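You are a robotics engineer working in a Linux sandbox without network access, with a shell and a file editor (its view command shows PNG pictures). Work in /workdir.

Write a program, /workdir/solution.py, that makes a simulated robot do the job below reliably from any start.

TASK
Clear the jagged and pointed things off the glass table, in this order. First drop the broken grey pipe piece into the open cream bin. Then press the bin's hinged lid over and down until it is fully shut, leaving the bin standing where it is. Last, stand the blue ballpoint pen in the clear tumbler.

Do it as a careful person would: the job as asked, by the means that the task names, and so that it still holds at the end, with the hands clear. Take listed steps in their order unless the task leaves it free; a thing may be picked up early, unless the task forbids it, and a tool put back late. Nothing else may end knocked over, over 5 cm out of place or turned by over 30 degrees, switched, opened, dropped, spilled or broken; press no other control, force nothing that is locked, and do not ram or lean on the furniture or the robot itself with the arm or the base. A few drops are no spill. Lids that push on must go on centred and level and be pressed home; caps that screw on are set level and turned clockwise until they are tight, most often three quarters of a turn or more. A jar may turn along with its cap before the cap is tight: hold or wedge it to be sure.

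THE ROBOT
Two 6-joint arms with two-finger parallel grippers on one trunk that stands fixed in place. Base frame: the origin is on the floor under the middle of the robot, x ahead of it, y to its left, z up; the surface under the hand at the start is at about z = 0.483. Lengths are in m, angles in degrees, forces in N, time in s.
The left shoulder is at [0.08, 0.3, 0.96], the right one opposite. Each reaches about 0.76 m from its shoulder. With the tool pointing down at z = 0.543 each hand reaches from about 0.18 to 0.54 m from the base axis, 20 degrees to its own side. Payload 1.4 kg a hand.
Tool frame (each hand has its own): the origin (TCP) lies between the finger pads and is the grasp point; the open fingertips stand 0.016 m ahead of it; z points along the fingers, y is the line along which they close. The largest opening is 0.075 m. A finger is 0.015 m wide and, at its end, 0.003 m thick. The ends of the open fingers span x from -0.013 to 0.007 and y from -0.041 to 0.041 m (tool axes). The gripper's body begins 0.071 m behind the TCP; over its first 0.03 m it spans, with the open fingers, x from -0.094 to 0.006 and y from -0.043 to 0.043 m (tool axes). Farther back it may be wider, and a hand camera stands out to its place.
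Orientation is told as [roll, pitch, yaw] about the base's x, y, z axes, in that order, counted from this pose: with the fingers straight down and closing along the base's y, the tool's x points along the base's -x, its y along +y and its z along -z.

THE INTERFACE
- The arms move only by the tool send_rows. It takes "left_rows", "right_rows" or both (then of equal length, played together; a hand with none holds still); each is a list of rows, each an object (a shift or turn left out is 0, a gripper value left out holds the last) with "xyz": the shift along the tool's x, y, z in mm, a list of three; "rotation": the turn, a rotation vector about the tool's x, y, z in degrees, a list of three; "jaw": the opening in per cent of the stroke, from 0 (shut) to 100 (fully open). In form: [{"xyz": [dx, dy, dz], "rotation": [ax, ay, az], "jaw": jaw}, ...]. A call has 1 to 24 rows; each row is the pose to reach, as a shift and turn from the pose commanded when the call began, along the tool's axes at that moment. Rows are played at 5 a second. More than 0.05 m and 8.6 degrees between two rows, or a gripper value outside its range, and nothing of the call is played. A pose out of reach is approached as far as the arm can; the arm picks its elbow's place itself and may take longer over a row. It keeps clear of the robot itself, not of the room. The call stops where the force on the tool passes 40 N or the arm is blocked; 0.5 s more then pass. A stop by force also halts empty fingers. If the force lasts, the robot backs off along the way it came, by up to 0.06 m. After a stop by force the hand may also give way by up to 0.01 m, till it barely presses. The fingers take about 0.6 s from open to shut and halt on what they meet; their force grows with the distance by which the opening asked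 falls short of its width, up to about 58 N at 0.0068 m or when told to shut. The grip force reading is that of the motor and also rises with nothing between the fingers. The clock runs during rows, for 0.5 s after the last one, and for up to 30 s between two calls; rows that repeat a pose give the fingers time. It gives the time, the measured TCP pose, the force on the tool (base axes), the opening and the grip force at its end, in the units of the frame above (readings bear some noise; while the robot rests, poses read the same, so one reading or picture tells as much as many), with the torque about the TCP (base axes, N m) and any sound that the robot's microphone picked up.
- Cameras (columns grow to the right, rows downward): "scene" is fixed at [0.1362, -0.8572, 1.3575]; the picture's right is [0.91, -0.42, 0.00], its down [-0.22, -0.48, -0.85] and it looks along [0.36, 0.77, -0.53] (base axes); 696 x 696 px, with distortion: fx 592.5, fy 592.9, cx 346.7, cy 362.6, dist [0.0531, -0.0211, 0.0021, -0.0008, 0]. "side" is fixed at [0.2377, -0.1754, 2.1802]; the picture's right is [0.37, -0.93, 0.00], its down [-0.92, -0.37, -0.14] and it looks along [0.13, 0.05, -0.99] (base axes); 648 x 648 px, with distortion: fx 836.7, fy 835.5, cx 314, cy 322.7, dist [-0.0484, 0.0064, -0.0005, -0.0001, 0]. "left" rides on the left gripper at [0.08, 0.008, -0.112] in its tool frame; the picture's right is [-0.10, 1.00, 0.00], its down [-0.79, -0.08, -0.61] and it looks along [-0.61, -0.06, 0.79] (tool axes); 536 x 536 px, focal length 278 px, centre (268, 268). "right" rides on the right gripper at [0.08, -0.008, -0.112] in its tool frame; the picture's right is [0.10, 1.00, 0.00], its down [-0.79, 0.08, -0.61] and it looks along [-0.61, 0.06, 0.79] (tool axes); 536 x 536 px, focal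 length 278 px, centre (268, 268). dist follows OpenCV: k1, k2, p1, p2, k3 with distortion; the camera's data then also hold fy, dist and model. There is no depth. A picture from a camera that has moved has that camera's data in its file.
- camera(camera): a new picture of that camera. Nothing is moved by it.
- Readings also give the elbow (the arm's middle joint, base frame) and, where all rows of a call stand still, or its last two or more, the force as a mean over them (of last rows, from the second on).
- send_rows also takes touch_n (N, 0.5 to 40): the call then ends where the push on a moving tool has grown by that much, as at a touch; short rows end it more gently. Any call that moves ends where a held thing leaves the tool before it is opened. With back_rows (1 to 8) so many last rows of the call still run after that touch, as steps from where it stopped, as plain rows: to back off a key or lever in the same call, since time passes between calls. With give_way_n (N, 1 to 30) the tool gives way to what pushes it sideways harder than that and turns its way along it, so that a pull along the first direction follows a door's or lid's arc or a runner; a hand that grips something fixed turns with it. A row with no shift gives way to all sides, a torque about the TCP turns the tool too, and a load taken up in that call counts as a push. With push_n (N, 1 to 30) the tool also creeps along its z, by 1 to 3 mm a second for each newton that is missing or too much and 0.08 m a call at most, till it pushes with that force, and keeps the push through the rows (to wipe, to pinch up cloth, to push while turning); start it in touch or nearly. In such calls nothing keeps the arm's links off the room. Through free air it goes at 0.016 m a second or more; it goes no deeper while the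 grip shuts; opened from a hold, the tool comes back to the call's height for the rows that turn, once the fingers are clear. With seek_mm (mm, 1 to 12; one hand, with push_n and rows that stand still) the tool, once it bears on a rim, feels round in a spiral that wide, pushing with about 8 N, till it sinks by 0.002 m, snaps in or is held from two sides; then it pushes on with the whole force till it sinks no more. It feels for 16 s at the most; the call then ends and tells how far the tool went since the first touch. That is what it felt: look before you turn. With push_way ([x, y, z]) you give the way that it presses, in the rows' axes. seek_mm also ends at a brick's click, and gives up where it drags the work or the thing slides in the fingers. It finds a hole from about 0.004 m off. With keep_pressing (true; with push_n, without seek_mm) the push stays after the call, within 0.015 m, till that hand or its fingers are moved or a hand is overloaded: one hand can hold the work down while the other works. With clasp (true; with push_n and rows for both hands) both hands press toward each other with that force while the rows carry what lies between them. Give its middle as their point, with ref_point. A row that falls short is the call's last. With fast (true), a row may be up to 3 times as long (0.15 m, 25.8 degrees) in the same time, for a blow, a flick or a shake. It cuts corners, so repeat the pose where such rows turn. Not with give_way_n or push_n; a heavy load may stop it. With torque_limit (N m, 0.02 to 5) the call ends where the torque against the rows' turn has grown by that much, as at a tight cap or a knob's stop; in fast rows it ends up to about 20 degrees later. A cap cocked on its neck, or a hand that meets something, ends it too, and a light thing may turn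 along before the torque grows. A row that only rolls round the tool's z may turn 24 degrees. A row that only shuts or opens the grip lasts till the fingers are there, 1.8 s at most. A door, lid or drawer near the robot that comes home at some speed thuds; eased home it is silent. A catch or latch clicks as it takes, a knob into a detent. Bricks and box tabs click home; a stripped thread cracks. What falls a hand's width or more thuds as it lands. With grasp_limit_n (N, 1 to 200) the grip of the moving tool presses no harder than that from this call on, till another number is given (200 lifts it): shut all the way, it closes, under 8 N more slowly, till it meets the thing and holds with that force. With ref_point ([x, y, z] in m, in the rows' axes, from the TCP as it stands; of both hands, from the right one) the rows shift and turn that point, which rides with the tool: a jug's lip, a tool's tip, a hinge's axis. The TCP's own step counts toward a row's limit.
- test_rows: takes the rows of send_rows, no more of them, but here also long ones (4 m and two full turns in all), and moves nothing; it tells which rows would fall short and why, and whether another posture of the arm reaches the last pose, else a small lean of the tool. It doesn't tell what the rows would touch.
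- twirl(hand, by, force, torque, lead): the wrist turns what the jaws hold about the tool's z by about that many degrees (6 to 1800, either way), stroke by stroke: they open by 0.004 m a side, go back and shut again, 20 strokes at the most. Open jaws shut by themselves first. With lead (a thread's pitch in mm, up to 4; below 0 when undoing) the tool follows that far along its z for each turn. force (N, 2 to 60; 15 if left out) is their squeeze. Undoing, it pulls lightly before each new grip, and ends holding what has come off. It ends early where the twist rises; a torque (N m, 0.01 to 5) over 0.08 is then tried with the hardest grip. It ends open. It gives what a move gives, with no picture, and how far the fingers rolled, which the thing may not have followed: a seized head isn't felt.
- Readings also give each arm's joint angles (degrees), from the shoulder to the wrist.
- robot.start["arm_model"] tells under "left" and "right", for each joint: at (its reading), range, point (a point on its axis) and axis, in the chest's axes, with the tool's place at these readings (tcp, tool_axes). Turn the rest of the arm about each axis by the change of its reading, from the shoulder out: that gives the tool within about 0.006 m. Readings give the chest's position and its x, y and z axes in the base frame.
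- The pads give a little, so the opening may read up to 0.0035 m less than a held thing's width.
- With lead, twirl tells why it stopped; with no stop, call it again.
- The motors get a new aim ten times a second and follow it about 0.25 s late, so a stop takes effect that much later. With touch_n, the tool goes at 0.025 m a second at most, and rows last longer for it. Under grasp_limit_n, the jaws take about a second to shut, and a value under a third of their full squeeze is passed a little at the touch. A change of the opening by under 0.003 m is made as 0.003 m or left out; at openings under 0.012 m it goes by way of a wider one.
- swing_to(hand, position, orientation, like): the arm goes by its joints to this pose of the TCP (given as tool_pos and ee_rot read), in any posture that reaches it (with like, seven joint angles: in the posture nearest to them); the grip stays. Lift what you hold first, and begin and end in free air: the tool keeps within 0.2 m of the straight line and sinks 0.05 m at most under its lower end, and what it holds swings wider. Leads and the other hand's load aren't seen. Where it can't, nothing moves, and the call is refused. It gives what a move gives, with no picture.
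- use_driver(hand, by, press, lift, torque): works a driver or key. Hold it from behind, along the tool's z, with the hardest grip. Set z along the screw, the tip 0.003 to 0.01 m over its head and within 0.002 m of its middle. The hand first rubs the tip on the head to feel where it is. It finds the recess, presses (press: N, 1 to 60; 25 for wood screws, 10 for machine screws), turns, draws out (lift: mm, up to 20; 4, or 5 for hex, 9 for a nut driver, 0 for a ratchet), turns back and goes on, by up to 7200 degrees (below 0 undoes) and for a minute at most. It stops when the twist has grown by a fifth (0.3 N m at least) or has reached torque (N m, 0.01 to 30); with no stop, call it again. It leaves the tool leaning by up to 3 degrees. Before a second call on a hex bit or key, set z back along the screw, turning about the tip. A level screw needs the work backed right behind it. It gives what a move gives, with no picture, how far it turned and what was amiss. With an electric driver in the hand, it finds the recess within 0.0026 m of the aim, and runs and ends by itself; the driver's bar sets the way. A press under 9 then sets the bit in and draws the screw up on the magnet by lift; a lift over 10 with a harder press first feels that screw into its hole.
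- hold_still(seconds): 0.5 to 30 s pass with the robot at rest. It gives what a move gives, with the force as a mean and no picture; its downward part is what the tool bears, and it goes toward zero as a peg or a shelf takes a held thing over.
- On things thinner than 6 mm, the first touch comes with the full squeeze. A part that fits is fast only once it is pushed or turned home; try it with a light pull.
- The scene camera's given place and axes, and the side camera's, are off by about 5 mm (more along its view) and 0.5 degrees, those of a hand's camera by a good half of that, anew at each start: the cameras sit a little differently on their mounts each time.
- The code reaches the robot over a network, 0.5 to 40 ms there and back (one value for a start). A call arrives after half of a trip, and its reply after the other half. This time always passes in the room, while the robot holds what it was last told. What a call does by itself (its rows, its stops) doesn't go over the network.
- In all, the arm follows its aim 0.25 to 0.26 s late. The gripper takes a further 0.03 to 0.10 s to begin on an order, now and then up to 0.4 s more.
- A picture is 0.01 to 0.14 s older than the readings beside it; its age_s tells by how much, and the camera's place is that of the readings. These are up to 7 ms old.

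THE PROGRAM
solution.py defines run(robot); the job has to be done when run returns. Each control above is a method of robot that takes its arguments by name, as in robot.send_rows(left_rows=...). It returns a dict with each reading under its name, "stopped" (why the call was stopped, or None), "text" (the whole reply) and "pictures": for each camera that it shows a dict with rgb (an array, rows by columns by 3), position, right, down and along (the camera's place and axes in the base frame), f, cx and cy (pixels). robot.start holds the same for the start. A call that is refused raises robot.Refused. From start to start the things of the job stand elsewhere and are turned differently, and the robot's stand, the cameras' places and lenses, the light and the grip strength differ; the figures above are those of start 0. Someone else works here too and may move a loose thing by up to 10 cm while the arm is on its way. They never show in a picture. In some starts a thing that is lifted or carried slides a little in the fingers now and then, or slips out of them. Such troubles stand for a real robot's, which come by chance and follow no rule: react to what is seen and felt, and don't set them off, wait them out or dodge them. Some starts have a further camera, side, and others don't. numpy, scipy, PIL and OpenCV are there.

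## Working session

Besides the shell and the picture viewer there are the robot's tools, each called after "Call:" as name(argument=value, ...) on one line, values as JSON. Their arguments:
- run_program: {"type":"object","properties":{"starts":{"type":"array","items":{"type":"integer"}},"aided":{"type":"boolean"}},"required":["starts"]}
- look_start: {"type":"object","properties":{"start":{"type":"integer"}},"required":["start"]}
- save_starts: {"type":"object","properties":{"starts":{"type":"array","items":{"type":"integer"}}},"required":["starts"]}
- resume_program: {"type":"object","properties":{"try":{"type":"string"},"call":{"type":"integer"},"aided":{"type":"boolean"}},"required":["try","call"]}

Start 0 reads:
clock: 0.0
left_tool_pos: [0.3979, 0.2971, 0.8851]
left_ee_rot: [-0.4, -0.2, -0.6]
left_contact_force: [-0.6, -0.3, -1.0]
left_ft_torque: [-0.02, -0.03, 0.0]
left_opening: 0.0749
left_grip_force: 0.1
left_joint angles: [0.3, 26.7, 0.0, 93.2, 59.9, 89.6, -0.3]
left_elbow: [0.199, 0.299, 1.1961]
right_tool_pos: [0.3968, -0.2993, 0.8845]
right_ee_rot: [0.4, -0.1, 0.3]
right_contact_force: [0.1, -0.2, 0.2]
right_ft_torque: [-0.01, -0.01, 0.01]
right_opening: 0.0749
right_grip_force: 0.0
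right_joint angles: [0.0, 26.7, 0.0, 93.3, 59.9, 89.6, -0.3]
right_elbow: [0.199, -0.3001, 1.196]
chest position: [-0.0001, -0.0001, 0.96]
chest axes: [[1.0, 0.0, 0.0], [0.0, 1.0, 0.0], [0.0, 0.0, 1.0]]
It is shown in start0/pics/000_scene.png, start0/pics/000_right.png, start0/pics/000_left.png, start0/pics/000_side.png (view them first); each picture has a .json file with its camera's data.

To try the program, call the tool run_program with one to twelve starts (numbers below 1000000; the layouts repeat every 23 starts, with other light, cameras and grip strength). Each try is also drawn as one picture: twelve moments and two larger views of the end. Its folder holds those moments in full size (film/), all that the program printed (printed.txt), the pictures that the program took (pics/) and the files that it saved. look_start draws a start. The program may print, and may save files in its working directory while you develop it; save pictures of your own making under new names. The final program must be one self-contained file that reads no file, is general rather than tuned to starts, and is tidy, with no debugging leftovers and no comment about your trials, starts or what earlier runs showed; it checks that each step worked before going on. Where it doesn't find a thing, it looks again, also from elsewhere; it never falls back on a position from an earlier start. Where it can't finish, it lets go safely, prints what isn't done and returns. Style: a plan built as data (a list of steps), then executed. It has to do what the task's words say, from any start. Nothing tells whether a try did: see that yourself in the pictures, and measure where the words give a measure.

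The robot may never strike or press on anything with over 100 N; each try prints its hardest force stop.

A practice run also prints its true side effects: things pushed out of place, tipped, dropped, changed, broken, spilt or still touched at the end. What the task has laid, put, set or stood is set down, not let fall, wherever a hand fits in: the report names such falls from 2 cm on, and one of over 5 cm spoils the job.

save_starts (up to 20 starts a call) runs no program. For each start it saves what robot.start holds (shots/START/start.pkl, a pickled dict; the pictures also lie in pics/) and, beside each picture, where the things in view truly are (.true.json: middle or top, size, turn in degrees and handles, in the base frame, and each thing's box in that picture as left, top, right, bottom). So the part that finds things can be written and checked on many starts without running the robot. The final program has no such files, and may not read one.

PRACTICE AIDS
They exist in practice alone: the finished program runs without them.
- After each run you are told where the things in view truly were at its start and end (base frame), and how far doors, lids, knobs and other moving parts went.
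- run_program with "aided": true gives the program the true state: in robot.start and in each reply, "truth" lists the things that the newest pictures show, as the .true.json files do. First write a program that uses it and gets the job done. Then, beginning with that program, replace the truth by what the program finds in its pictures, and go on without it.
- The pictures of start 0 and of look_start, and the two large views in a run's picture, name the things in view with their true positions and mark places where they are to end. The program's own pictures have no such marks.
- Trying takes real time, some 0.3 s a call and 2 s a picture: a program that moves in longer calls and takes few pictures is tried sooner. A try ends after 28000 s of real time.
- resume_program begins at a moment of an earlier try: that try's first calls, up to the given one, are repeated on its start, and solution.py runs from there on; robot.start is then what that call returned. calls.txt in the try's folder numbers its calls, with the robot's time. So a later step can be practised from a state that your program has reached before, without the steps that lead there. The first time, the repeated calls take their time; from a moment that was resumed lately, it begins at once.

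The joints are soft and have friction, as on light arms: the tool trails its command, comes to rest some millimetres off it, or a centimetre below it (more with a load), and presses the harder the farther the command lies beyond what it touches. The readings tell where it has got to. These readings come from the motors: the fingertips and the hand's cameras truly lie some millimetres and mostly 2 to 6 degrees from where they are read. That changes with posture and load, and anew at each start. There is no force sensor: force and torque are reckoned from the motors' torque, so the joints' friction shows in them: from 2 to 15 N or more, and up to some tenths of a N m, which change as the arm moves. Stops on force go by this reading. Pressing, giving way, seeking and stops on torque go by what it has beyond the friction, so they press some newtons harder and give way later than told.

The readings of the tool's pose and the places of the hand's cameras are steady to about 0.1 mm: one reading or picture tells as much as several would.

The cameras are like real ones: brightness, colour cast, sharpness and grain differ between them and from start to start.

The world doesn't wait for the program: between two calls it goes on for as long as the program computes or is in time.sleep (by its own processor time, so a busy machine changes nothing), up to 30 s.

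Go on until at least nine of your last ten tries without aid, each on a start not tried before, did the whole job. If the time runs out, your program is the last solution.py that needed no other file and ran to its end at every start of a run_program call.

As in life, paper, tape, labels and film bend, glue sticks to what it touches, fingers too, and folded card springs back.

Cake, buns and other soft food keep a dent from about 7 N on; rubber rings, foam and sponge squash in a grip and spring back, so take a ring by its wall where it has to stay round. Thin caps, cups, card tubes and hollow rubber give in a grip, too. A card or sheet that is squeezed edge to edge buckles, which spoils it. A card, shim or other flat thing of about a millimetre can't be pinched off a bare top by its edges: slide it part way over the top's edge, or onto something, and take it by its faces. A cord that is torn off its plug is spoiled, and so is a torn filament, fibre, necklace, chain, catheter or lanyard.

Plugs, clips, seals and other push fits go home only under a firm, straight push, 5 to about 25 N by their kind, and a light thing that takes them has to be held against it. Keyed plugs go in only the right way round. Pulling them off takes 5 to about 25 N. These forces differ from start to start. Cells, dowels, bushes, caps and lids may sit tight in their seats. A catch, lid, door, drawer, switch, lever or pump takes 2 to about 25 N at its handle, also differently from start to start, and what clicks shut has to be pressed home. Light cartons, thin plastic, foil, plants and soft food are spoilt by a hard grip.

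```bash
cd /workdir; ls -laR . | head -50; for f in start0/pics/*.json; do echo $f; cat $f; echo; done; nproc; python3 -c "import cv2, scipy, numpy; print(cv2.__version__, scipy.__version__, numpy.__version__)"
```

```text
.:
total 16
drwxr-xr-x  4 agent agent 4096 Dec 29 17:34 .
drwxr-xr-x 22 root  root  4096 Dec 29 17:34 ..
drwxr-xr-x  2 agent agent 4096 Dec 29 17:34 pics
drwxr-xr-x  3 agent agent 4096 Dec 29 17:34 start0

./pics:
total 8
drwxr-xr-x 2 agent agent 4096 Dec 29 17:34 .
drwxr-xr-x 4 agent agent 4096 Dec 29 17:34 ..

./start0:
total 12
drwxr-xr-x 3 agent agent 4096 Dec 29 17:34 .
drwxr-xr-x 4 agent agent 4096 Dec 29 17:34 ..
drwxr-xr-x 2 agent agent 4096 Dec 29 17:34 pics

./start0/pics:
total 2244
drwxr-xr-x 2 agent agent   4096 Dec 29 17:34 .
drwxr-xr-x 3 agent agent   4096 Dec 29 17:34 ..
-rw-r--r-- 1 agent agent    196 Jan  1  1970 000_left.json
-rw-r--r-- 1 agent agent 437572 Jan  1  1970 000_left.png
-rw-r--r-- 1 agent agent    198 Jan  1  1970 000_right.json
-rw-r--r-- 1 agent agent 388340 Jan  1  1970 000_right.png
-rw-r--r-- 1 agent agent    277 Jan  1  1970 000_scene.json
-rw-r--r-- 1 agent agent 792505 Jan  1  1970 000_scene.png
-rw-r--r-- 1 agent agent    277 Jan  1  1970 000_side.json
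-rw-r--r-- 1 agent agent 648640 Jan  1  1970 000_side.png
start0/pics/000_left.json
{"position": [0.317, 0.3076, 0.9969], "right": [0.1096, 0.9939, -0.0096], "down": [0.7832, -0.0805, 0.6165], "along": [0.612, -0.075, -0.7872], "f": 278.2, "cx": 268.0, "cy": 268.0, "age_s": 0.03}
start0/pics/000_right.json
{"position": [0.317, -0.3085, 0.9956], "right": [-0.1011, 0.9948, 0.0041], "down": [0.7857, 0.0774, 0.6139], "along": [0.6103, 0.0653, -0.7894], "f": 278.2, "cx": 268.0, "cy": 268.0, "age_s": 0.016}
start0/pics/000_scene.json
{"position": [0.1362, -0.8572, 1.3575], "right": [0.9066, -0.422, 0.0], "down": [-0.2248, -0.4829, -0.8463], "along": [0.3572, 0.7673, -0.5327], "f": 592.5, "cx": 346.7, "cy": 362.6, "fy": 592.9, "dist": [0.0531, -0.0211, 0.0021, -0.0008, 0], "model": "radial", "age_s": 0.054}
start0/pics/000_side.json
{"position": [0.2377, -0.1754, 2.1802], "right": [0.3733, -0.9277, 0.0], "down": [-0.9186, -0.3696, -0.14], "along": [0.1299, 0.0523, -0.9902], "f": 836.7, "cx": 314.0, "cy": 322.7, "fy": 835.5, "dist": [-0.0484, 0.0064, -0.0005, -0.0001, 0], "model": "radial", "age_s": 0.059}
2
4.12.0 1.16.1 2.3.5
```

View /workdir/start0/pics/000_scene.png

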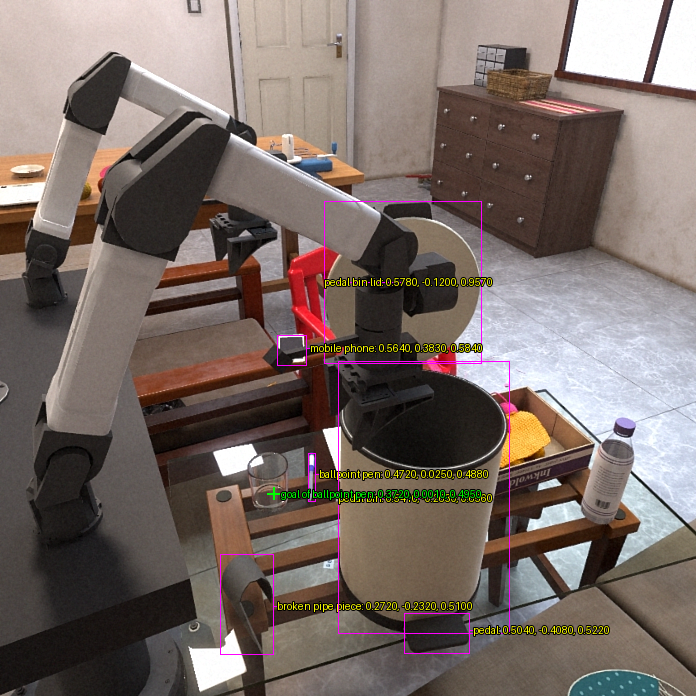

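View /workdir/start0/pics/000_right.png

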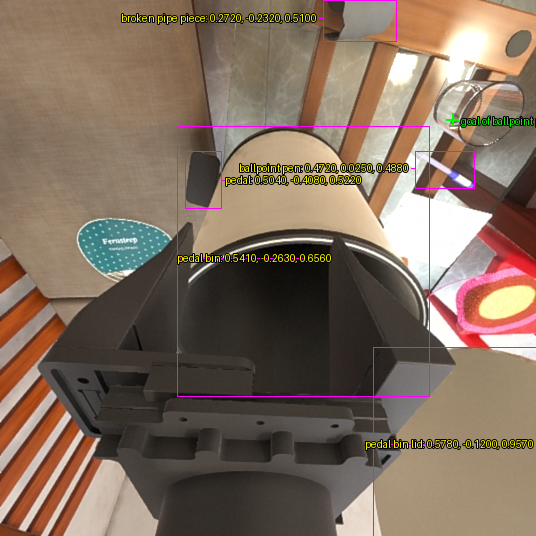

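View /workdir/start0/pics/000_left.png

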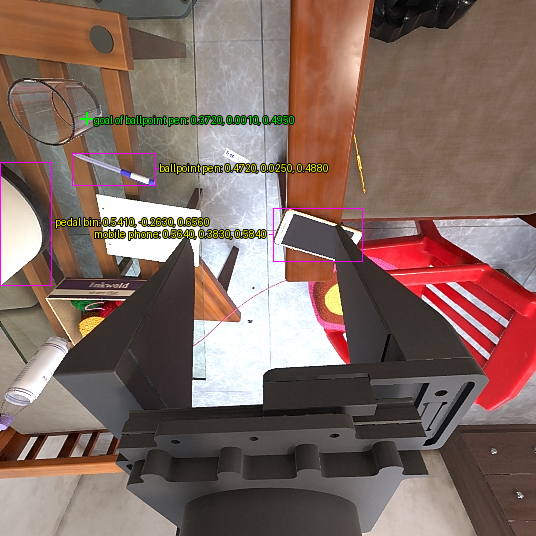

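View /workdir/start0/pics/000_side.png

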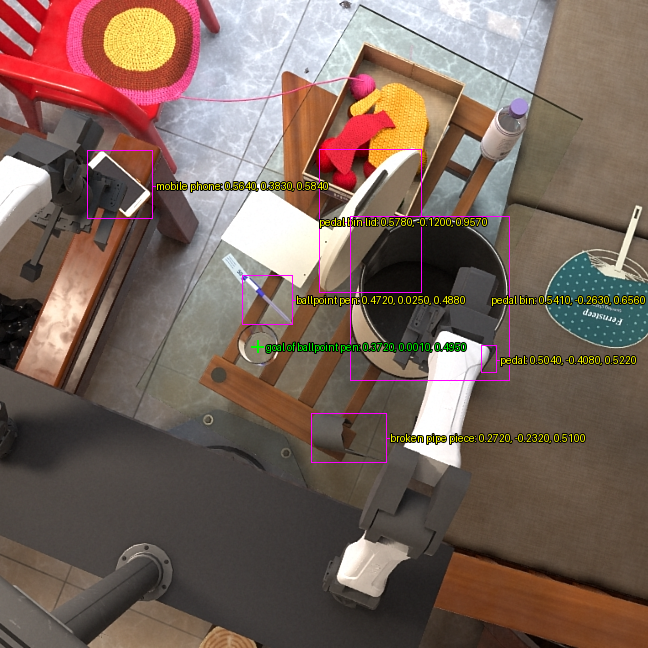

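Call:
save_starts(starts=[0,1,2,3,4,5,6,7,8,9,10,11,12,13,14,15,16,17,18,19])

```text
shots/0: start.pkl, pics/000_scene.true.json, pics/000_right.true.json, pics/000_left.true.json, pics/000_side.true.json
shots/1: start.pkl, pics/000_scene.true.json, pics/000_right.true.json, pics/000_left.true.json, pics/000_side.true.json
shots/2: start.pkl, pics/000_scene.true.json, pics/000_right.true.json, pics/000_left.true.json, pics/000_side.true.json
shots/3: start.pkl, pics/000_scene.true.json, pics/000_right.true.json, pics/000_left.true.json, pics/000_side.true.json
shots/4: start.pkl, pics/000_scene.true.json, pics/000_right.true.json, pics/000_left.true.json, pics/000_side.true.json
shots/5: start.pkl, pics/000_scene.true.json, pics/000_right.true.json, pics/000_left.true.json, pics/000_side.true.json
shots/6: start.pkl, pics/000_scene.true.json, pics/000_right.true.json, pics/000_left.true.json, pics/000_side.true.json
shots/7: start.pkl, pics/000_scene.true.json, pics/000_right.true.json, pics/000_left.true.json, pics/000_side.true.json
shots/8: start.pkl, pics/000_scene.true.json, pics/000_right.true.json, pics/000_left.true.json, pics/000_side.true.json
shots/9: start.pkl, pics/000_scene.true.json, pics/000_right.true.json, pics/000_left.true.json, pics/000_side.true.json
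shots/10: start.pkl, pics/000_scene.true.json, pics/000_right.true.json, pics/000_left.true.json, pics/000_side.true.json
shots/11: start.pkl, pics/000_scene.true.json, pics/000_right.true.json, pics/000_left.true.json, pics/000_side.true.json
shots/12: start.pkl, pics/000_scene.true.json, pics/000_right.true.json, pics/000_left.true.json, pics/000_side.true.json
shots/13: start.pkl, pics/000_scene.true.json, pics/000_right.true.json, pics/000_left.true.json, pics/000_side.true.json
shots/14: start.pkl, pics/000_scene.true.json, pics/000_right.true.json, pics/000_left.true.json, pics/000_side.true.json
shots/15: start.pkl, pics/000_scene.true.json, pics/000_right.true.json, pics/000_left.true.json, pics/000_side.true.json
shots/16: start.pkl, pics/000_scene.true.json, pics/000_right.true.json, pics/000_left.true.json, pics/000_side.true.json
shots/17: start.pkl, pics/000_scene.true.json, pics/000_right.true.json, pics/000_left.true.json, pics/000_side.true.json
shots/18: start.pkl, pics/000_scene.true.json, pics/000_right.true.json, pics/000_left.true.json, pics/000_side.true.json
shots/19: start.pkl, pics/000_scene.true.json, pics/000_right.true.json, pics/000_left.true.json, pics/000_side.true.json
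```

```bash
cd /workdir; ls -R shots/0; for f in shots/0/pics/*.true.json; do echo $f; cat $f; echo; done; python3 -c "
import pickle
s=pickle.load(open('shots/0/start.pkl','rb'))
for k,v in s.items():
    if k=='pictures':
        for c,p in v.items(): print(c,{a:(b.shape if hasattr(b,'shape') else b) for a,b in p.items()})
    else: print(k,':',v)
"
```

```text
shots/0:
pics
start.pkl

shots/0/pics:
000_left.json
000_left.png
000_left.true.json
000_right.json
000_right.png
000_right.true.json
000_scene.json
000_scene.png
000_scene.true.json
000_side.json
000_side.png
000_side.true.json
shots/0/pics/000_left.true.json
{"time_s": 0.0, "things": [{"name": "broken pipe piece", "centre": [0.272, -0.232, 0.51], "size": [0.068, 0.16, 0.055], "yaw": -170.0, "tilt": 0, "foot_top_z": [0.483, 0.538]}, {"name": "pedal bin lid", "centre": [0.578, -0.12, 0.957], "handles": [[0.577, -0.122, 1.093]], "moves": "turns", "axis": [-0.97, 0.25, 0.0], "pivot": [0.572, -0.142, 0.832], "now": 94.0, "shut_open": [0.0, 94.0]}, {"name": "ballpoint pen", "centre": [0.472, 0.025, 0.488], "size": [0.14, 0.012, 0.01], "yaw": -113.0, "tilt": 7, "foot_top_z": [0.481, 0.494], "box": [72, 153, 155, 185]}, {"name": "tumbler", "top": [0.372, 0.001, 0.495], "size": [0.049, 0.049], "yaw": 95.0}, {"name": "pedal bin", "centre": [0.541, -0.263, 0.656], "size": [0.25, 0.25, 0.345], "yaw": -14.0, "tilt": 0, "foot_top_z": [0.483, 0.828], "box": [0, 162, 51, 285]}, {"name": "mobile phone", "centre": [0.564, 0.383, 0.584], "size": [0.069, 0.14, 0.008], "yaw": 160.0, "tilt": 0, "foot_top_z": [0.58, 0.588], "box": [273, 208, 362, 261]}, {"name": "pedal", "centre": [0.504, -0.408, 0.522], "handles": [[0.503, -0.411, 0.527]], "moves": "turns", "axis": [0.97, -0.25, 0.0], "pivot": [0.564, -0.171, 0.519], "now": -0.0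, "shut_open": [0.0, 6.0]}]}
shots/0/pics/000_right.true.json
{"time_s": 0.0, "things": [{"name": "broken pipe piece", "centre": [0.272, -0.232, 0.51], "size": [0.068, 0.16, 0.055], "yaw": -170.0, "tilt": 0, "foot_top_z": [0.483, 0.538], "box": [323, 0, 396, 41]}, {"name": "pedal bin lid", "centre": [0.578, -0.12, 0.957], "handles": [[0.577, -0.122, 1.093]], "moves": "turns", "axis": [-0.97, 0.25, 0.0], "pivot": [0.572, -0.142, 0.832], "now": 94.0, "shut_open": [0.0, 94.0], "box": [373, 347, 536, 536]}, {"name": "ballpoint pen", "centre": [0.472, 0.025, 0.488], "size": [0.14, 0.012, 0.01], "yaw": -113.0, "tilt": 7, "foot_top_z": [0.481, 0.494], "box": [415, 151, 474, 188]}, {"name": "tumbler", "top": [0.372, 0.001, 0.495], "size": [0.049, 0.049], "yaw": 95.0}, {"name": "pedal bin", "centre": [0.541, -0.263, 0.656], "size": [0.25, 0.25, 0.345], "yaw": -14.0, "tilt": 0, "foot_top_z": [0.483, 0.828], "box": [177, 126, 429, 396]}, {"name": "mobile phone", "centre": [0.564, 0.383, 0.584], "size": [0.069, 0.14, 0.008], "yaw": 160.0, "tilt": 0, "foot_top_z": [0.58, 0.588]}, {"name": "pedal", "centre": [0.504, -0.408, 0.522], "handles": [[0.503, -0.411, 0.527]], "moves": "turns", "axis": [0.97, -0.25, 0.0], "pivot": [0.564, -0.171, 0.519], "now": -0.0, "shut_open": [0.0, 6.0], "box": [185, 151, 221, 208]}]}
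shots/0/pics/000_scene.true.json
{"time_s": 0.0, "things": [{"name": "broken pipe piece", "centre": [0.272, -0.232, 0.51], "size": [0.068, 0.16, 0.055], "yaw": -170.0, "tilt": 0, "foot_top_z": [0.483, 0.538], "box": [220, 554, 273, 654]}, {"name": "pedal bin lid", "centre": [0.578, -0.12, 0.957], "handles": [[0.577, -0.122, 1.093]], "moves": "turns", "axis": [-0.97, 0.25, 0.0], "pivot": [0.572, -0.142, 0.832], "now": 94.0, "shut_open": [0.0, 94.0], "box": [324, 201, 481, 363]}, {"name": "ballpoint pen", "centre": [0.472, 0.025, 0.488], "size": [0.14, 0.012, 0.01], "yaw": -113.0, "tilt": 7, "foot_top_z": [0.481, 0.494], "box": [308, 453, 315, 501]}, {"name": "tumbler", "top": [0.372, 0.001, 0.495], "size": [0.049, 0.049], "yaw": 95.0}, {"name": "pedal bin", "centre": [0.541, -0.263, 0.656], "size": [0.25, 0.25, 0.345], "yaw": -14.0, "tilt": 0, "foot_top_z": [0.483, 0.828], "box": [338, 361, 509, 633]}, {"name": "mobile phone", "centre": [0.564, 0.383, 0.584], "size": [0.069, 0.14, 0.008], "yaw": 160.0, "tilt": 0, "foot_top_z": [0.58, 0.588], "box": [277, 335, 306, 365]}, {"name": "pedal", "centre": [0.504, -0.408, 0.522], "handles": [[0.503, -0.411, 0.527]], "moves": "turns", "axis": [0.97, -0.25, 0.0], "pivot": [0.564, -0.171, 0.519], "now": -0.0, "shut_open": [0.0, 6.0], "box": [404, 613, 469, 653]}]}
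shots/0/pics/000_side.true.json
{"time_s": 0.0, "things": [{"name": "broken pipe piece", "centre": [0.272, -0.232, 0.51], "size": [0.068, 0.16, 0.055], "yaw": -170.0, "tilt": 0, "foot_top_z": [0.483, 0.538], "box": [311, 413, 386, 462]}, {"name": "pedal bin lid", "centre": [0.578, -0.12, 0.957], "handles": [[0.577, -0.122, 1.093]], "moves": "turns", "axis": [-0.97, 0.25, 0.0], "pivot": [0.572, -0.142, 0.832], "now": 94.0, "shut_open": [0.0, 94.0], "box": [319, 149, 421, 292]}, {"name": "ballpoint pen", "centre": [0.472, 0.025, 0.488], "size": [0.14, 0.012, 0.01], "yaw": -113.0, "tilt": 7, "foot_top_z": [0.481, 0.494], "box": [242, 275, 292, 324]}, {"name": "tumbler", "top": [0.372, 0.001, 0.495], "size": [0.049, 0.049], "yaw": 95.0}, {"name": "pedal bin", "centre": [0.541, -0.263, 0.656], "size": [0.25, 0.25, 0.345], "yaw": -14.0, "tilt": 0, "foot_top_z": [0.483, 0.828], "box": [350, 216, 509, 380]}, {"name": "mobile phone", "centre": [0.564, 0.383, 0.584], "size": [0.069, 0.14, 0.008], "yaw": 160.0, "tilt": 0, "foot_top_z": [0.58, 0.588], "box": [87, 150, 152, 218]}, {"name": "pedal", "centre": [0.504, -0.408, 0.522], "handles": [[0.503, -0.411, 0.527]], "moves": "turns", "axis": [0.97, -0.25, 0.0], "pivot": [0.564, -0.171, 0.519], "now": -0.0, "shut_open": [0.0, 6.0], "box": [481, 345, 496, 372]}]}
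stopped : None
text : clock: 0.0
left_tool_pos: [0.3979, 0.2971, 0.8851]
left_ee_rot: [-0.4, -0.2, -0.6]
left_contact_force: [-0.6, -0.3, -1.0]
left_ft_torque: [-0.02, -0.03, 0.0]
left_opening: 0.0749
left_grip_force: 0.1
left_joint angles: [0.3, 26.7, 0.0, 93.2, 59.9, 89.6, -0.3]
left_elbow: [0.199, 0.299, 1.1961]
right_tool_pos: [0.3968, -0.2993, 0.8845]
right_ee_rot: [0.4, -0.1, 0.3]
right_contact_force: [0.1, -0.2, 0.2]
right_ft_torque: [-0.01, -0.01, 0.01]
right_opening: 0.0749
right_grip_force: 0.0
right_joint angles: [0.0, 26.7, 0.0, 93.3, 59.9, 89.6, -0.3]
right_elbow: [0.199, -0.3001, 1.196]
chest position: [-0.0001, -0.0001, 0.96]
chest axes: [[1.0, 0.0, 0.0], [0.0, 1.0, 0.0], [0.0, 0.0, 1.0]]
clock : 0.0
left_tool_pos : [0.3979, 0.2971, 0.8851]
left_ee_rot : [-0.4, -0.2, -0.6]
left_contact_force : [-0.6, -0.3, -1.0]
left_ft_torque : [-0.02, -0.03, 0.0]
left_opening : 0.0749
left_grip_force : 0.1
left_joint angles : [0.3, 26.7, 0.0, 93.2, 59.9, 89.6, -0.3]
left_elbow : [0.199, 0.299, 1.1961]
right_tool_pos : [0.3968, -0.2993, 0.8845]
right_ee_rot : [0.4, -0.1, 0.3]
right_contact_force : [0.1, -0.2, 0.2]
right_ft_torque : [-0.01, -0.01, 0.01]
right_opening : 0.0749
right_grip_force : 0.0
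right_joint angles : [0.0, 26.7, 0.0, 93.3, 59.9, 89.6, -0.3]
right_elbow : [0.199, -0.3001, 1.196]
chest position : [-0.0001, -0.0001, 0.96]
chest axes : [[1.0, 0.0, 0.0], [0.0, 1.0, 0.0], [0.0, 0.0, 1.0]]
scene {'position': (3,), 'right': (3,), 'down': (3,), 'along': (3,), 'f': 592.5, 'cx': 346.7, 'cy': 362.6, 'fy': 592.9, 'dist': (5,), 'model': 'radial', 'age_s': 0.054, 'rgb': (696, 696, 3)}
right {'position': (3,), 'right': (3,), 'down': (3,), 'along': (3,), 'f': 278.2, 'cx': 268.0, 'cy': 268.0, 'age_s': 0.016, 'rgb': (536, 536, 3)}
left {'position': (3,), 'right': (3,), 'down': (3,), 'along': (3,), 'f': 278.2, 'cx': 268.0, 'cy': 268.0, 'age_s': 0.03, 'rgb': (536, 536, 3)}
side {'position': (3,), 'right': (3,), 'down': (3,), 'along': (3,), 'f': 836.7, 'cx': 314.0, 'cy': 322.7, 'fy': 835.5, 'dist': (5,), 'model': 'radial', 'age_s': 0.059, 'rgb': (648, 648, 3)}
arm_model : {'left': {'at': [0.3, 26.72, 0.0, 93.19, 59.86, 89.57, -0.32], 'range': [[-148.0, 173.0], [-88.0, 118.0], [0.0, 0.0], [2.0, 175.0], [-88.0, 88.0], [2.0, 178.0], [-118.0, 118.0]], 'point': [[0.06, 0.3, -0.0409], [0.08, 0.2999, 0.0], [0.08, 0.2999, 0.0], [0.1987, 0.2993, 0.2358], [0.441, 0.298, 0.1657], [0.4808, 0.2978, 0.0918], [0.4414, 0.2977, 0.0564]], 'axis': [[0.0, 0.0, -1.0], [0.0052, 1.0, 0.0], [0.0, 0.0, 0.0], [0.0052, 1.0, 0.0], [0.0052, 1.0, 0.0], [1.0, -0.0052, 0.004], [-0.0039, 0.0076, 1.0]], 'slides': [False, False, False, False, False, False, False], 'tcp': [0.3979, 0.2972, -0.0748], 'tool_axes': [[-0.9999, 0.0108, -0.004], [0.0108, 0.9999, -0.0075], [0.0039, -0.0076, -1.0]]}, 'right': {'at': [-0.02, 26.73, 0.0, 93.35, 59.87, 89.61, -0.3], 'range': [[-148.0, 173.0], [-88.0, 118.0], [0.0, 0.0], [2.0, 175.0], [-88.0, 88.0], [2.0, 178.0], [-118.0, 118.0]], 'point': [[0.06, -0.3, -0.0409], [0.08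, -0.3, 0.0], [0.08, -0.3, 0.0], [0.1987, -0.3, 0.2358], [0.4408, -0.3001, 0.165], [0.4804, -0.3002, 0.091], [0.4409, -0.2999, 0.0557]], 'axis': [[0.0, 0.0, 1.0], [0.0004, 1.0, 0.0], [0.0, 0.0, 0.0], [0.0004, 1.0, 0.0], [0.0004, 1.0, 0.0], [-1.0, 0.0004, -0.001], [0.001, 0.0067, -1.0]], 'slides': [False, False, False, False, False, False, False], 'tcp': [0.3971, -0.2992, -0.0754], 'tool_axes': [[-1.0, -0.0049, -0.0011], [-0.0049, 1.0, 0.0067], [0.001, 0.0067, -1.0]]}}
```

Call:
save_starts(starts=[20,21,22])

```text
shots/20: start.pkl, pics/000_scene.true.json, pics/000_right.true.json, pics/000_left.true.json, pics/000_side.true.json
shots/21: start.pkl, pics/000_scene.true.json, pics/000_right.true.json, pics/000_left.true.json, pics/000_side.true.json
shots/22: start.pkl, pics/000_scene.true.json, pics/000_right.true.json, pics/000_left.true.json, pics/000_side.true.json
```

```bash
cd /workdir; cat > /tmp/lst.py <<'E'
import pickle,json,glob,numpy as np
for i in range(23):
    s=pickle.load(open(f'shots/{i}/start.pkl','rb'))
    T={}
    for f in glob.glob(f'shots/{i}/pics/*.true.json'):
        for t in json.load(open(f))['things']: T[t['name']]=t
    print(i,list(s['pictures']),'L',s['left_tool_pos'],'R',s['right_tool_pos'],s['right_ee_rot'],'chest',s['chest position'], 'scene',s['pictures']['scene']['position'], s['pictures']['scene']['along'])
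    for n,t in T.items():
        t={k:v for k,v in t.items() if k not in('box','name','moves','handles')}
        print('    ',n,t)
E
python3 /tmp/lst.py | cut -c1-220 | head -120
```

```text
0 ['scene', 'right', 'left', 'side'] L [0.3979, 0.2971, 0.8851] R [0.3968, -0.2993, 0.8845] [0.4, -0.1, 0.3] chest [-0.0001, -0.0001, 0.96] scene [ 0.1362 -0.8572  1.3575] [ 0.3572  0.7673 -0.5327]
     broken pipe piece {'centre': [0.272, -0.232, 0.51], 'size': [0.068, 0.16, 0.055], 'yaw': -170.0, 'tilt': 0, 'foot_top_z': [0.483, 0.538]}
     pedal bin lid {'centre': [0.578, -0.12, 0.957], 'axis': [-0.97, 0.25, 0.0], 'pivot': [0.572, -0.142, 0.832], 'now': 94.0, 'shut_open': [0.0, 94.0]}
     ballpoint pen {'centre': [0.472, 0.025, 0.488], 'size': [0.14, 0.012, 0.01], 'yaw': -113.0, 'tilt': 7, 'foot_top_z': [0.481, 0.494]}
     tumbler {'top': [0.372, 0.001, 0.495], 'size': [0.049, 0.049], 'yaw': 95.0}
     pedal bin {'centre': [0.541, -0.263, 0.656], 'size': [0.25, 0.25, 0.345], 'yaw': -14.0, 'tilt': 0, 'foot_top_z': [0.483, 0.828]}
     mobile phone {'centre': [0.564, 0.383, 0.584], 'size': [0.069, 0.14, 0.008], 'yaw': 160.0, 'tilt': 0, 'foot_top_z': [0.58, 0.588]}
     pedal {'centre': [0.504, -0.408, 0.522], 'axis': [0.97, -0.25, 0.0], 'pivot': [0.564, -0.171, 0.519], 'now': -0.0, 'shut_open': [0.0, 6.0]}
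1 ['scene', 'right', 'left', 'side'] L [0.3962, 0.2992, 0.8865] R [0.3086, -0.3016, 0.885] [-0.4, -0.7, 0.2] chest [-0.0, 0.0001, 0.9599] scene [1.0685 0.4599 1.817 ] [-0.4987 -0.4674 -0.73  ]
     broken pipe piece {'centre': [0.314, -0.198, 0.51], 'size': [0.068, 0.16, 0.055], 'yaw': 172.0, 'tilt': 0, 'foot_top_z': [0.483, 0.538]}
     bin {'top': [0.55, -0.23, 0.507], 'size': [0.176, 0.176], 'yaw': 180.0}
     pedal bin lid {'centre': [0.55, -0.378, 0.957], 'axis': [1.0, 0.0, 0.0], 'pivot': [0.55, -0.355, 0.832], 'now': 94.0, 'shut_open': [0.0, 94.0]}
     ballpoint pen {'centre': [0.311, 0.13, 0.488], 'size': [0.14, 0.012, 0.01], 'yaw': 172.0, 'tilt': 7, 'foot_top_z': [0.481, 0.494]}
     tumbler {'top': [0.259, 0.038, 0.495], 'size': [0.049, 0.049], 'yaw': 138.0}
     mobile phone {'centre': [0.564, 0.383, 0.584], 'size': [0.069, 0.14, 0.008], 'yaw': 160.0, 'tilt': 0, 'foot_top_z': [0.58, 0.588]}
     pedal bin {'centre': [0.55, -0.23, 0.656], 'size': [0.25, 0.25, 0.345], 'yaw': 180.0, 'tilt': 0, 'foot_top_z': [0.483, 0.828]}
2 ['scene', 'right', 'left', 'side'] L [0.3982, 0.302, 0.8854] R [0.3054, -0.2979, 0.8842] [0.4, -0.1, 0.4] chest [0.0001, 0.0001, 0.9602] scene [0.986  0.7937 1.6153] [-0.4373 -0.6785 -0.5903]
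     broken pipe piece {'centre': [0.305, -0.275, 0.51], 'size': [0.068, 0.16, 0.055], 'yaw': 132.0, 'tilt': 0, 'foot_top_z': [0.483, 0.538]}
     pedal bin lid {'centre': [0.531, -0.389, 0.957], 'axis': [1.0, -0.07, 0.0], 'pivot': [0.533, -0.366, 0.832], 'now': 94.0, 'shut_open': [0.0, 94.0]}
     ballpoint pen {'centre': [0.452, 0.112, 0.488], 'size': [0.14, 0.012, 0.01], 'yaw': 96.0, 'tilt': 7, 'foot_top_z': [0.481, 0.494]}
     tumbler {'centre': [0.248, 0.113, 0.529], 'size': [0.08, 0.078, 0.092], 'yaw': 108.0, 'tilt': 0, 'foot_top_z': [0.483, 0.575]}
     mobile phone {'centre': [0.564, 0.383, 0.584], 'size': [0.069, 0.14, 0.008], 'yaw': 160.0, 'tilt': 0, 'foot_top_z': [0.58, 0.588]}
     pedal bin {'centre': [0.542, -0.241, 0.656], 'size': [0.25, 0.25, 0.345], 'yaw': 176.0, 'tilt': 0, 'foot_top_z': [0.483, 0.828]}
3 ['scene', 'right', 'left', 'side'] L [0.3935, 0.2995, 0.89] R [0.3071, -0.3002, 0.8841] [0.3, -0.3, 0.0] chest [0.0, -0.0, 0.96] scene [1.0735 0.3373 1.3236] [-0.7548 -0.4524 -0.475 ]
     broken pipe piece {'centre': [0.25, -0.162, 0.51], 'size': [0.068, 0.16, 0.055], 'yaw': 98.0, 'tilt': 0, 'foot_top_z': [0.483, 0.538]}
     bin {'top': [0.55, -0.23, 0.507], 'size': [0.176, 0.176], 'yaw': 180.0}
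     pedal bin lid {'centre': [0.55, -0.378, 0.957], 'axis': [1.0, 0.0, 0.0], 'pivot': [0.55, -0.355, 0.832], 'now': 94.0, 'shut_open': [0.0, 94.0]}
     ballpoint pen {'centre': [0.406, 0.035, 0.488], 'size': [0.14, 0.012, 0.01], 'yaw': 59.0, 'tilt': 7, 'foot_top_z': [0.481, 0.494]}
     tumbler {'top': [0.279, -0.003, 0.495], 'size': [0.049, 0.049], 'yaw': -18.0}
     mobile phone {'centre': [0.564, 0.383, 0.584], 'size': [0.069, 0.14, 0.008], 'yaw': 160.0, 'tilt': 0, 'foot_top_z': [0.58, 0.588]}
     pedal bin {'centre': [0.55, -0.23, 0.656], 'size': [0.25, 0.25, 0.345], 'yaw': 180.0, 'tilt': 0, 'foot_top_z': [0.483, 0.828]}
4 ['scene', 'right', 'left', 'side'] L [0.3993, 0.3011, 0.885] R [0.3981, -0.303, 0.8846] [-0.4, -0.3, 0.0] chest [-0.0, -0.0001, 0.96] scene [0.9714 0.0794 1.5851] [-0.5829 -0.2888 -0.7595]
     broken pipe piece {'centre': [0.31, -0.15, 0.51], 'size': [0.068, 0.16, 0.055], 'yaw': -73.0, 'tilt': 0, 'foot_top_z': [0.483, 0.538]}
     bin {'top': [0.572, -0.251, 0.507], 'size': [0.176, 0.176], 'yaw': -178.0}
     pedal bin lid {'centre': [0.577, -0.399, 0.957], 'axis': [1.0, 0.03, 0.0], 'pivot': [0.576, -0.376, 0.832], 'now': 94.0, 'shut_open': [0.0, 94.0]}
     ballpoint pen {'centre': [0.392, 0.004, 0.488], 'size': [0.14, 0.012, 0.01], 'yaw': -47.0, 'tilt': 7, 'foot_top_z': [0.481, 0.494]}
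     tumbler {'centre': [0.285, 0.132, 0.529], 'size': [0.08, 0.078, 0.092], 'yaw': 3.0, 'tilt': 0, 'foot_top_z': [0.483, 0.575]}
     mobile phone {'centre': [0.564, 0.383, 0.584], 'size': [0.069, 0.14, 0.008], 'yaw': 160.0, 'tilt': 0, 'foot_top_z': [0.58, 0.588]}
     pedal bin {'centre': [0.572, -0.251, 0.656], 'size': [0.25, 0.25, 0.345], 'yaw': -178.0, 'tilt': 0, 'foot_top_z': [0.483, 0.828]}
     pedal {'centre': [0.567, -0.101, 0.522], 'axis': [-1.0, -0.03, 0.0], 'pivot': [0.575, -0.346, 0.519], 'now': -0.0, 'shut_open': [0.0, 6.0]}
5 ['scene', 'right', 'left', 'side'] L [0.3939, 0.2976, 0.889] R [0.3979, -0.3027, 0.8846] [-0.3, -0.2, 0.1] chest [-0.0001, 0.0, 0.96] scene [0.8014 0.5623 1.414 ] [-0.4406 -0.7157 -0.5419]
     broken pipe piece {'centre': [0.261, -0.163, 0.51], 'size': [0.068, 0.16, 0.055], 'yaw': 105.0, 'tilt': 0, 'foot_top_z': [0.483, 0.538]}
     bin {'top': [0.55, -0.28, 0.507], 'size': [0.176, 0.176], 'yaw': 180.0}
     pedal bin lid {'centre': [0.55, -0.428, 0.957], 'axis': [1.0, 0.0, 0.0], 'pivot': [0.55, -0.405, 0.832], 'now': 94.0, 'shut_open': [0.0, 94.0]}
     ballpoint pen {'centre': [0.408, -0.016, 0.488], 'size': [0.14, 0.012, 0.01], 'yaw': -114.0, 'tilt': 7, 'foot_top_z': [0.481, 0.494]}
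     tumbler {'top': [0.291, 0.007, 0.495], 'size': [0.049, 0.049], 'yaw': 124.0}
     mobile phone {'centre': [0.564, 0.333, 0.584], 'size': [0.069, 0.14, 0.008], 'yaw': 160.0, 'tilt': 0, 'foot_top_z': [0.58, 0.588]}
     pedal bin {'centre': [0.55, -0.28, 0.656], 'size': [0.25, 0.25, 0.345], 'yaw': 180.0, 'tilt': 0, 'foot_top_z': [0.483, 0.828]}
     pedal {'centre': [0.55, -0.13, 0.522], 'axis': [-1.0, 0.0, 0.0], 'pivot': [0.55, -0.375, 0.519], 'now': -0.0, 'shut_open': [0.0, 6.0]}
6 ['scene', 'right', 'left', 'side'] L [0.397, 0.3008, 0.8858] R [0.3991, -0.3005, 0.8845] [0.5, -0.5, 0.1] chest [0.0, 0.0002, 0.96] scene [1.2742 0.1908 1.7439] [-0.6583 -0.3121 -0.6851]
     broken pipe piece {'centre': [0.277, -0.217, 0.51], 'size': [0.068, 0.16, 0.055], 'yaw': 77.0, 'tilt': 0, 'foot_top_z': [0.483, 0.538]}
     pedal bin lid {'centre': [0.55, -0.428, 0.957], 'axis': [1.0, 0.0, 0.0], 'pivot': [0.55, -0.405, 0.832], 'now': 94.0, 'shut_open': [0.0, 94.0]}
     ballpoint pen {'centre': [0.405, -0.03, 0.488], 'size': [0.14, 0.012, 0.01], 'yaw': -177.0, 'tilt': 7, 'foot_top_z': [0.481, 0.494]}
     tumbler {'top': [0.28, 0.057, 0.495], 'size': [0.049, 0.049], 'yaw': -141.0}
     mobile phone {'centre': [0.564, 0.333, 0.584], 'size': [0.069, 0.14, 0.008], 'yaw': 160.0, 'tilt': 0, 'foot_top_z': [0.58, 0.588]}
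     pedal bin {'centre': [0.55, -0.28, 0.656], 'size': [0.25, 0.25, 0.345], 'yaw': 180.0, 'tilt': 0, 'foot_top_z': [0.483, 0.828]}
     phone side key {'centre': [0.587, 0.293, 0.584], 'axis': [-0.94, 0.34, 0.0], 'now': -0.0, 'shut_open': [0.0, 0.001]}
     pedal {'centre': [0.55, -0.13, 0.522], 'axis': [-1.0, 0.0, 0.0], 'pivot': [0.55, -0.375, 0.519], 'now': -0.0, 'shut_open': [0.0, 6.0]}
7 ['scene', 'right', 'left', 'side'] L [0.3938, 0.3005, 0.8888] R [0.3972, -0.2978, 0.8845] [0.3, 0.0, 0.6] chest [-0.0001, 0.0001, 0.9598] scene [ 0.0796 -0.9461  1.7809] [ 0.2939  0.5961 -0.7472]
     broken pipe piece {'centre': [0.313, -0.26, 0.51], 'size': [0.068, 0.16, 0.055], 'yaw': 143.0, 'tilt': 0, 'foot_top_z': [0.483, 0.538]}
     pedal bin lid {'centre': [0.569, -0.108, 0.957], 'axis': [-1.0, 0.07, 0.0], 'pivot': [0.567, -0.13, 0.832], 'now': 94.0, 'shut_open': [0.0, 94.0]}
     ballpoint pen {'centre': [0.432, 0.144, 0.488], 'size': [0.14, 0.012, 0.01], 'yaw': -169.0, 'tilt': 7, 'foot_top_z': [0.481, 0.494]}
     tumbler {'top': [0.351, -0.002, 0.495], 'size': [0.049, 0.049], 'yaw': 68.0}
     mobile phone {'centre': [0.564, 0.383, 0.584], 'size': [0.069, 0.14, 0.008], 'yaw': 160.0, 'tilt': 0, 'foot_top_z': [0.58, 0.588]}
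     pedal bin {'centre': [0.559, -0.255, 0.656], 'size': [0.25, 0.25, 0.345], 'yaw': -4.0, 'tilt': 0, 'foot_top_z': [0.483, 0.828]}
     pedal {'centre': [0.549, -0.405, 0.522], 'axis': [1.0, -0.07, 0.0], 'pivot': [0.565, -0.16, 0.519], 'now': -0.0, 'shut_open': [0.0, 6.0]}
8 ['scene', 'right', 'left', 'side'] L [0.3976, 0.2996, 0.8851] R [0.3935, -0.3026, 0.8848] [-0.4, 0.8, 0.0] chest [-0.0, 0.0001, 0.96] scene [0.9875 0.4533 1.3442] [-0.5833 -0.6513 -0.4853]
     broken pipe piece {'centre': [0.287, -0.087, 0.51], 'size': [0.068, 0.16, 0.055], 'yaw': 135.0, 'tilt': 0, 'foot_top_z': [0.483, 0.538]}
     bin {'top': [0.55, -0.28, 0.507], 'size': [0.176, 0.176], 'yaw': 180.0}
     pedal bin lid {'centre': [0.55, -0.428, 0.957], 'axis': [1.0, 0.0, 0.0], 'pivot': [0.55, -0.405, 0.832], 'now': 94.0, 'shut_open': [0.0, 94.0]}
     ballpoint pen {'centre': [0.477, -0.044, 0.488], 'size': [0.14, 0.012, 0.01], 'yaw': -59.0, 'tilt': 7, 'foot_top_z': [0.481, 0.494]}
     tumbler {'centre': [0.331, 0.091, 0.529], 'size': [0.08, 0.078, 0.092], 'yaw': 134.0, 'tilt': 0, 'foot_top_z': [0.483, 0.575]}
     mobile phone {'centre': [0.564, 0.333, 0.584], 'size': [0.069, 0.14, 0.008], 'yaw': 160.0, 'tilt': 0, 'foot_top_z': [0.58, 0.588]}
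     pedal bin {'centre': [0.55, -0.28, 0.656], 'size': [0.25, 0.25, 0.345], 'yaw': 180.0, 'tilt': 0, 'foot_top_z': [0.483, 0.828]}
     pedal {'centre': [0.55, -0.13, 0.522], 'axis': [-1.0, 0.0, 0.0], 'pivot': [0.55, -0.375, 0.519], 'now': -0.0, 'shut_open': [0.0, 6.0]}
9 ['scene', 'right', 'left', 'side'] L [0.3988, 0.2982, 0.8856] R [0.3056, -0.3004, 0.8846] [0.3, 0.0, 0.0] chest [-0.0002, -0.0001, 0.96] scene [1.1312 0.3417 1.83  ] [-0.5253 -0.4121 -0.7445]
     broken pipe piece {'centre': [0.329, -0.123, 0.51], 'size': [0.068, 0.16, 0.055], 'yaw': 96.0, 'tilt': 0, 'foot_top_z': [0.483, 0.538]}
     bin {'top': [0.55, -0.23, 0.507], 'size': [0.176, 0.176], 'yaw': 180.0}
     pedal bin lid {'centre': [0.55, -0.378, 0.957], 'axis': [1.0, 0.0, 0.0], 'pivot': [0.55, -0.355, 0.832], 'now': 94.0, 'shut_open': [0.0, 94.0]}
     ballpoint pen {'centre': [0.437, 0.046, 0.488], 'size': [0.14, 0.012, 0.01], 'yaw': -93.0, 'tilt': 7, 'foot_top_z': [0.481, 0.494]}
     tumbler {'top': [0.36, 0.008, 0.495], 'size': [0.049, 0.049], 'yaw': -89.0}
     mobile phone {'centre': [0.564, 0.383, 0.584], 'size': [0.069, 0.14, 0.008], 'yaw': 160.0, 'tilt': 0, 'foot_top_z': [0.58, 0.588]}
     pedal bin {'centre': [0.55, -0.23, 0.656], 'size': [0.25, 0.25, 0.345], 'yaw': 180.0, 'tilt': 0, 'foot_top_z': [0.483, 0.828]}
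10 ['scene', 'right', 'left', 'side'] L [0.3974, 0.2985, 0.885] R [0.3085, -0.3024, 0.8846] [-0.4, -0.7, -0.1] chest [-0.0, 0.0001, 0.9599] scene [0.8548 0.1347 1.6438] [-0.4615 -0.3471 -0.8164]
     broken pipe piece {'centre': [0.262, -0.206, 0.51], 'size': [0.068, 0.16, 0.055], 'yaw': 133.0, 'tilt': 0, 'foot_top_z': [0.483, 0.538]}
     pedal bin lid {'centre': [0.55, -0.378, 0.957], 'axis': [1.0, 0.0, 0.0], 'pivot': [0.55, -0.355, 0.832], 'now': 94.0, 'shut_open': [0.0, 94.0]}
     ballpoint pen {'centre': [0.413, -0.023, 0.488], 'size': [0.14, 0.012, 0.01], 'yaw': 33.0, 'tilt': 7, 'foot_top_z': [0.481, 0.494]}
     tumbler {'centre': [0.273, 0.077, 0.529], 'size': [0.08, 0.078, 0.092], 'yaw': -171.0, 'tilt': 0, 'foot_top_z': [0.483, 0.575]}
     mobile phone {'centre': [0.564, 0.383, 0.584], 'size': [0.069, 0.14, 0.008], 'yaw': 160.0, 'tilt': 0, 'foot_top_z': [0.58, 0.588]}
     pedal bin {'centre': [0.55, -0.23, 0.656], 'size': [0.25, 0.25, 0.345], 'yaw': 180.0, 'tilt': 0, 'foot_top_z': [0.483, 0.828]}
11 ['scene', 'right', 'left', 'side'] L [0.3986, 0.2994, 0.8853] R [0.3066, -0.3008, 0.8845] [0.4, -0.3, 0.0] chest [-0.0001, 0.0002, 0.9599] scene [0.9001 0.0657 1.6241] [-0.5259 -0.2815 -0.8026]
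     broken pipe piece {'centre': [0.296, -0.092, 0.51], 'size': [0.068, 0.16, 0.055], 'yaw': 131.0, 'tilt': 0, 'foot_top_z': [0.483, 0.538]}
     bin {'top': [0.55, -0.23, 0.507], 'size': [0.176, 0.176], 'yaw': 180.0}
     pedal bin lid {'centre': [0.55, -0.378, 0.957], 'axis': [1.0, 0.0, 0.0], 'pivot': [0.55, -0.355, 0.832], 'now': 94.0, 'shut_open': [0.0, 94.0]}
     ballpoint pen {'centre': [0.44, 0.088, 0.488], 'size': [0.14, 0.012, 0.01], 'yaw': 137.0, 'tilt': 7, 'foot_top_z': [0.481, 0.494]}
     tumbler {'centre': [0.312, 0.103, 0.529], 'size': [0.08, 0.078, 0.092], 'yaw': 30.0, 'tilt': 0, 'foot_top_z': [0.483, 0.575]}
     mobile phone {'centre': [0.564, 0.383, 0.584], 'size': [0.069, 0.14, 0.008], 'yaw': 160.0, 'tilt': 0, 'foot_top_z': [0.58, 0.588]}
     pedal bin {'centre': [0.55, -0.23, 0.656], 'size': [0.25, 0.25, 0.345], 'yaw': 180.0, 'tilt': 0, 'foot_top_z': [0.483, 0.828]}
12 ['scene', 'right', 'left', 'side'] L [0.3977, 0.3031, 0.8854] R [0.3985, -0.2989, 0.8845] [0.4, -0.3, 0.3] chest [0.0001, -0.0, 0.9602] scene [0.7391 0.3864 1.6508] [-0.3101 -0.5736 -0.7582]
     broken pipe piece {'centre': [0.343, -0.161, 0.51], 'size': [0.068, 0.16, 0.055], 'yaw': 12.0, 'tilt': 0, 'foot_top_z': [0.483, 0.538]}
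     bin {'top': [0.546, -0.313, 0.507], 'size': [0.176, 0.176], 'yaw': 5.0}
     pedal bin lid {'centre': [0.533, -0.166, 0.957], 'axis': [-1.0, -0.09, 0.0], 'pivot': [0.535, -0.189, 0.832], 'now': 94.0, 'shut_open': [0.0, 94.0]}
     ballpoint pen {'centre': [0.474, 0.017, 0.488], 'size': [0.14, 0.012, 0.01], 'yaw': -111.0, 'tilt': 7, 'foot_top_z': [0.481, 0.494]}
     tumbler {'top': [0.259, 0.018, 0.495], 'size': [0.049, 0.049], 'yaw': 0.0}
     mobile phone {'centre': [0.564, 0.333, 0.584], 'size': [0.069, 0.14, 0.008], 'yaw': 160.0, 'tilt': 0, 'foot_top_z': [0.58, 0.588]}
     pedal bin {'centre': [0.546, -0.313, 0.656], 'size': [0.25, 0.25, 0.345], 'yaw': 5.0, 'tilt': 0, 'foot_top_z': [0.483, 0.828]}
     pedal {'centre': [0.559, -0.462, 0.522], 'axis': [1.0, 0.09, 0.0], 'pivot': [0.538, -0.218, 0.519], 'now': -0.0, 'shut_open': [0.0, 6.0]}
13 ['scene', 'right', 'left', 'side'] L [0.3976, 0.3004, 0.8853] R [0.3066, -0.3022, 0.8847] [-0.3, -0.3, 0.1] chest [0.0, -0.0001, 0.96] scene [0.8693 0.304  1.5885] [-0.4523 -0.4947 -0.7421]
     broken pipe piece {'centre': [0.277, -0.24, 0.51], 'size': [0.068, 0.16, 0.055], 'yaw': 171.0, 'tilt': 0, 'foot_top_z': [0.483, 0.538]}
     pedal bin lid {'centre': [0.528, -0.378, 0.957], 'axis': [0.98, -0.19, 0.0], 'pivot': [0.533, -0.356, 0.832], 'now': 94.0, 'shut_open': [0.0, 94.0]}
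     ballpoint pen {'centre': [0.372, 0.012, 0.488], 'size': [0.14, 0.012, 0.01], 'yaw': -124.0, 'tilt': 7, 'foot_top_z': [0.481, 0.494]}
     tumbler {'top': [0.258, 0.014, 0.495], 'size': [0.049, 0.049], 'yaw': -161.0}
     mobile phone {'centre': [0.564, 0.383, 0.584], 'size': [0.069, 0.14, 0.008], 'yaw': 160.0, 'tilt': 0, 'foot_top_z': [0.58, 0.588]}
     pedal bin {'centre': [0.557, -0.233, 0.656], 'size': [0.25, 0.25, 0.345], 'yaw': 169.0, 'tilt': 0, 'foot_top_z': [0.483, 0.828]}
14 ['scene', 'right', 'left', 'side'] L [0.3981, 0.3003, 0.8856] R [0.3066, -0.3006, 0.8843] [-0.4, -0.2, 0.5] chest [0.0001, -0.0001, 0.96] scene [0.8171 0.3677 1.5782] [-0.3972 -0.5386 -0.7431]
     broken pipe piece {'centre': [0.307, -0.213, 0.51], 'size': [0.068, 0.16, 0.055], 'yaw': 96.0, 'tilt': 0, 'foot_top_z': [0.483, 0.538]}
     pedal bin lid {'centre': [0.55, -0.378, 0.957], 'axis': [1.0, 0.0, 0.0], 'pivot': [0.55, -0.355, 0.832], 'now': 94.0, 'shut_open': [0.0, 94.0]}
     ballpoint pen {'centre': [0.418, 0.056, 0.488], 'size': [0.14, 0.012, 0.01], 'yaw': -131.0, 'tilt': 7, 'foot_top_z': [0.481, 0.494]}
     tumbler {'top': [0.253, 0.053, 0.495], 'size': [0.049, 0.049], 'yaw': 175.0}
     mobile phone {'centre': [0.564, 0.383, 0.584], 'size': [0.069, 0.14, 0.008], 'yaw': 160.0, 'tilt': 0, 'foot_top_z': [0.58, 0.588]}
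```

```bash
cd /workdir; mkdir -p dev; cat > dev/mont.py <<'E'
import sys,cv2,numpy as np,os
def mont(ims,cols,sz,labels=None):
    out=[]
    for k,im in enumerate(ims):
        im=cv2.resize(im,(sz,sz) if isinstance(sz,int) else sz,interpolation=cv2.INTER_AREA if im.shape[1]>(sz if isinstance(sz,int) else sz[0]) else cv2.INTER_CUBIC)
        if labels: 
            cv2.putText(im,str(labels[k]),(4,18),0,0.6,(0,0,0),3);cv2.putText(im,str(labels[k]),(4,18),0,0.6,(0,255,255),1)
        out.append(im)
    while len(out)%cols: out.append(np.zeros_like(out[0]))
    return np.vstack([np.hstack(out[i:i+cols]) for i in range(0,len(out),cols)])
if __name__=='__main__':
    o=sys.argv[1];cols=int(sys.argv[2]);sz=int(sys.argv[3]);fs=sys.argv[4:]
    cv2.imwrite(o,mont([cv2.imread(f) for f in fs],cols,sz,['/'.join(f.split('/')[-3:]).replace('pics/','')[:-4] for f in fs]))
E
python3 dev/mont.py dev/m1.jpg 4 480 $(for i in $(seq 0 11); do echo shots/$i/pics/000_scene.png; done); python3 dev/mont.py dev/m2.jpg 4 480 $(for i in $(seq 12 22); do echo shots/$i/pics/000_scene.png; done)
```

```text
(no output)
```

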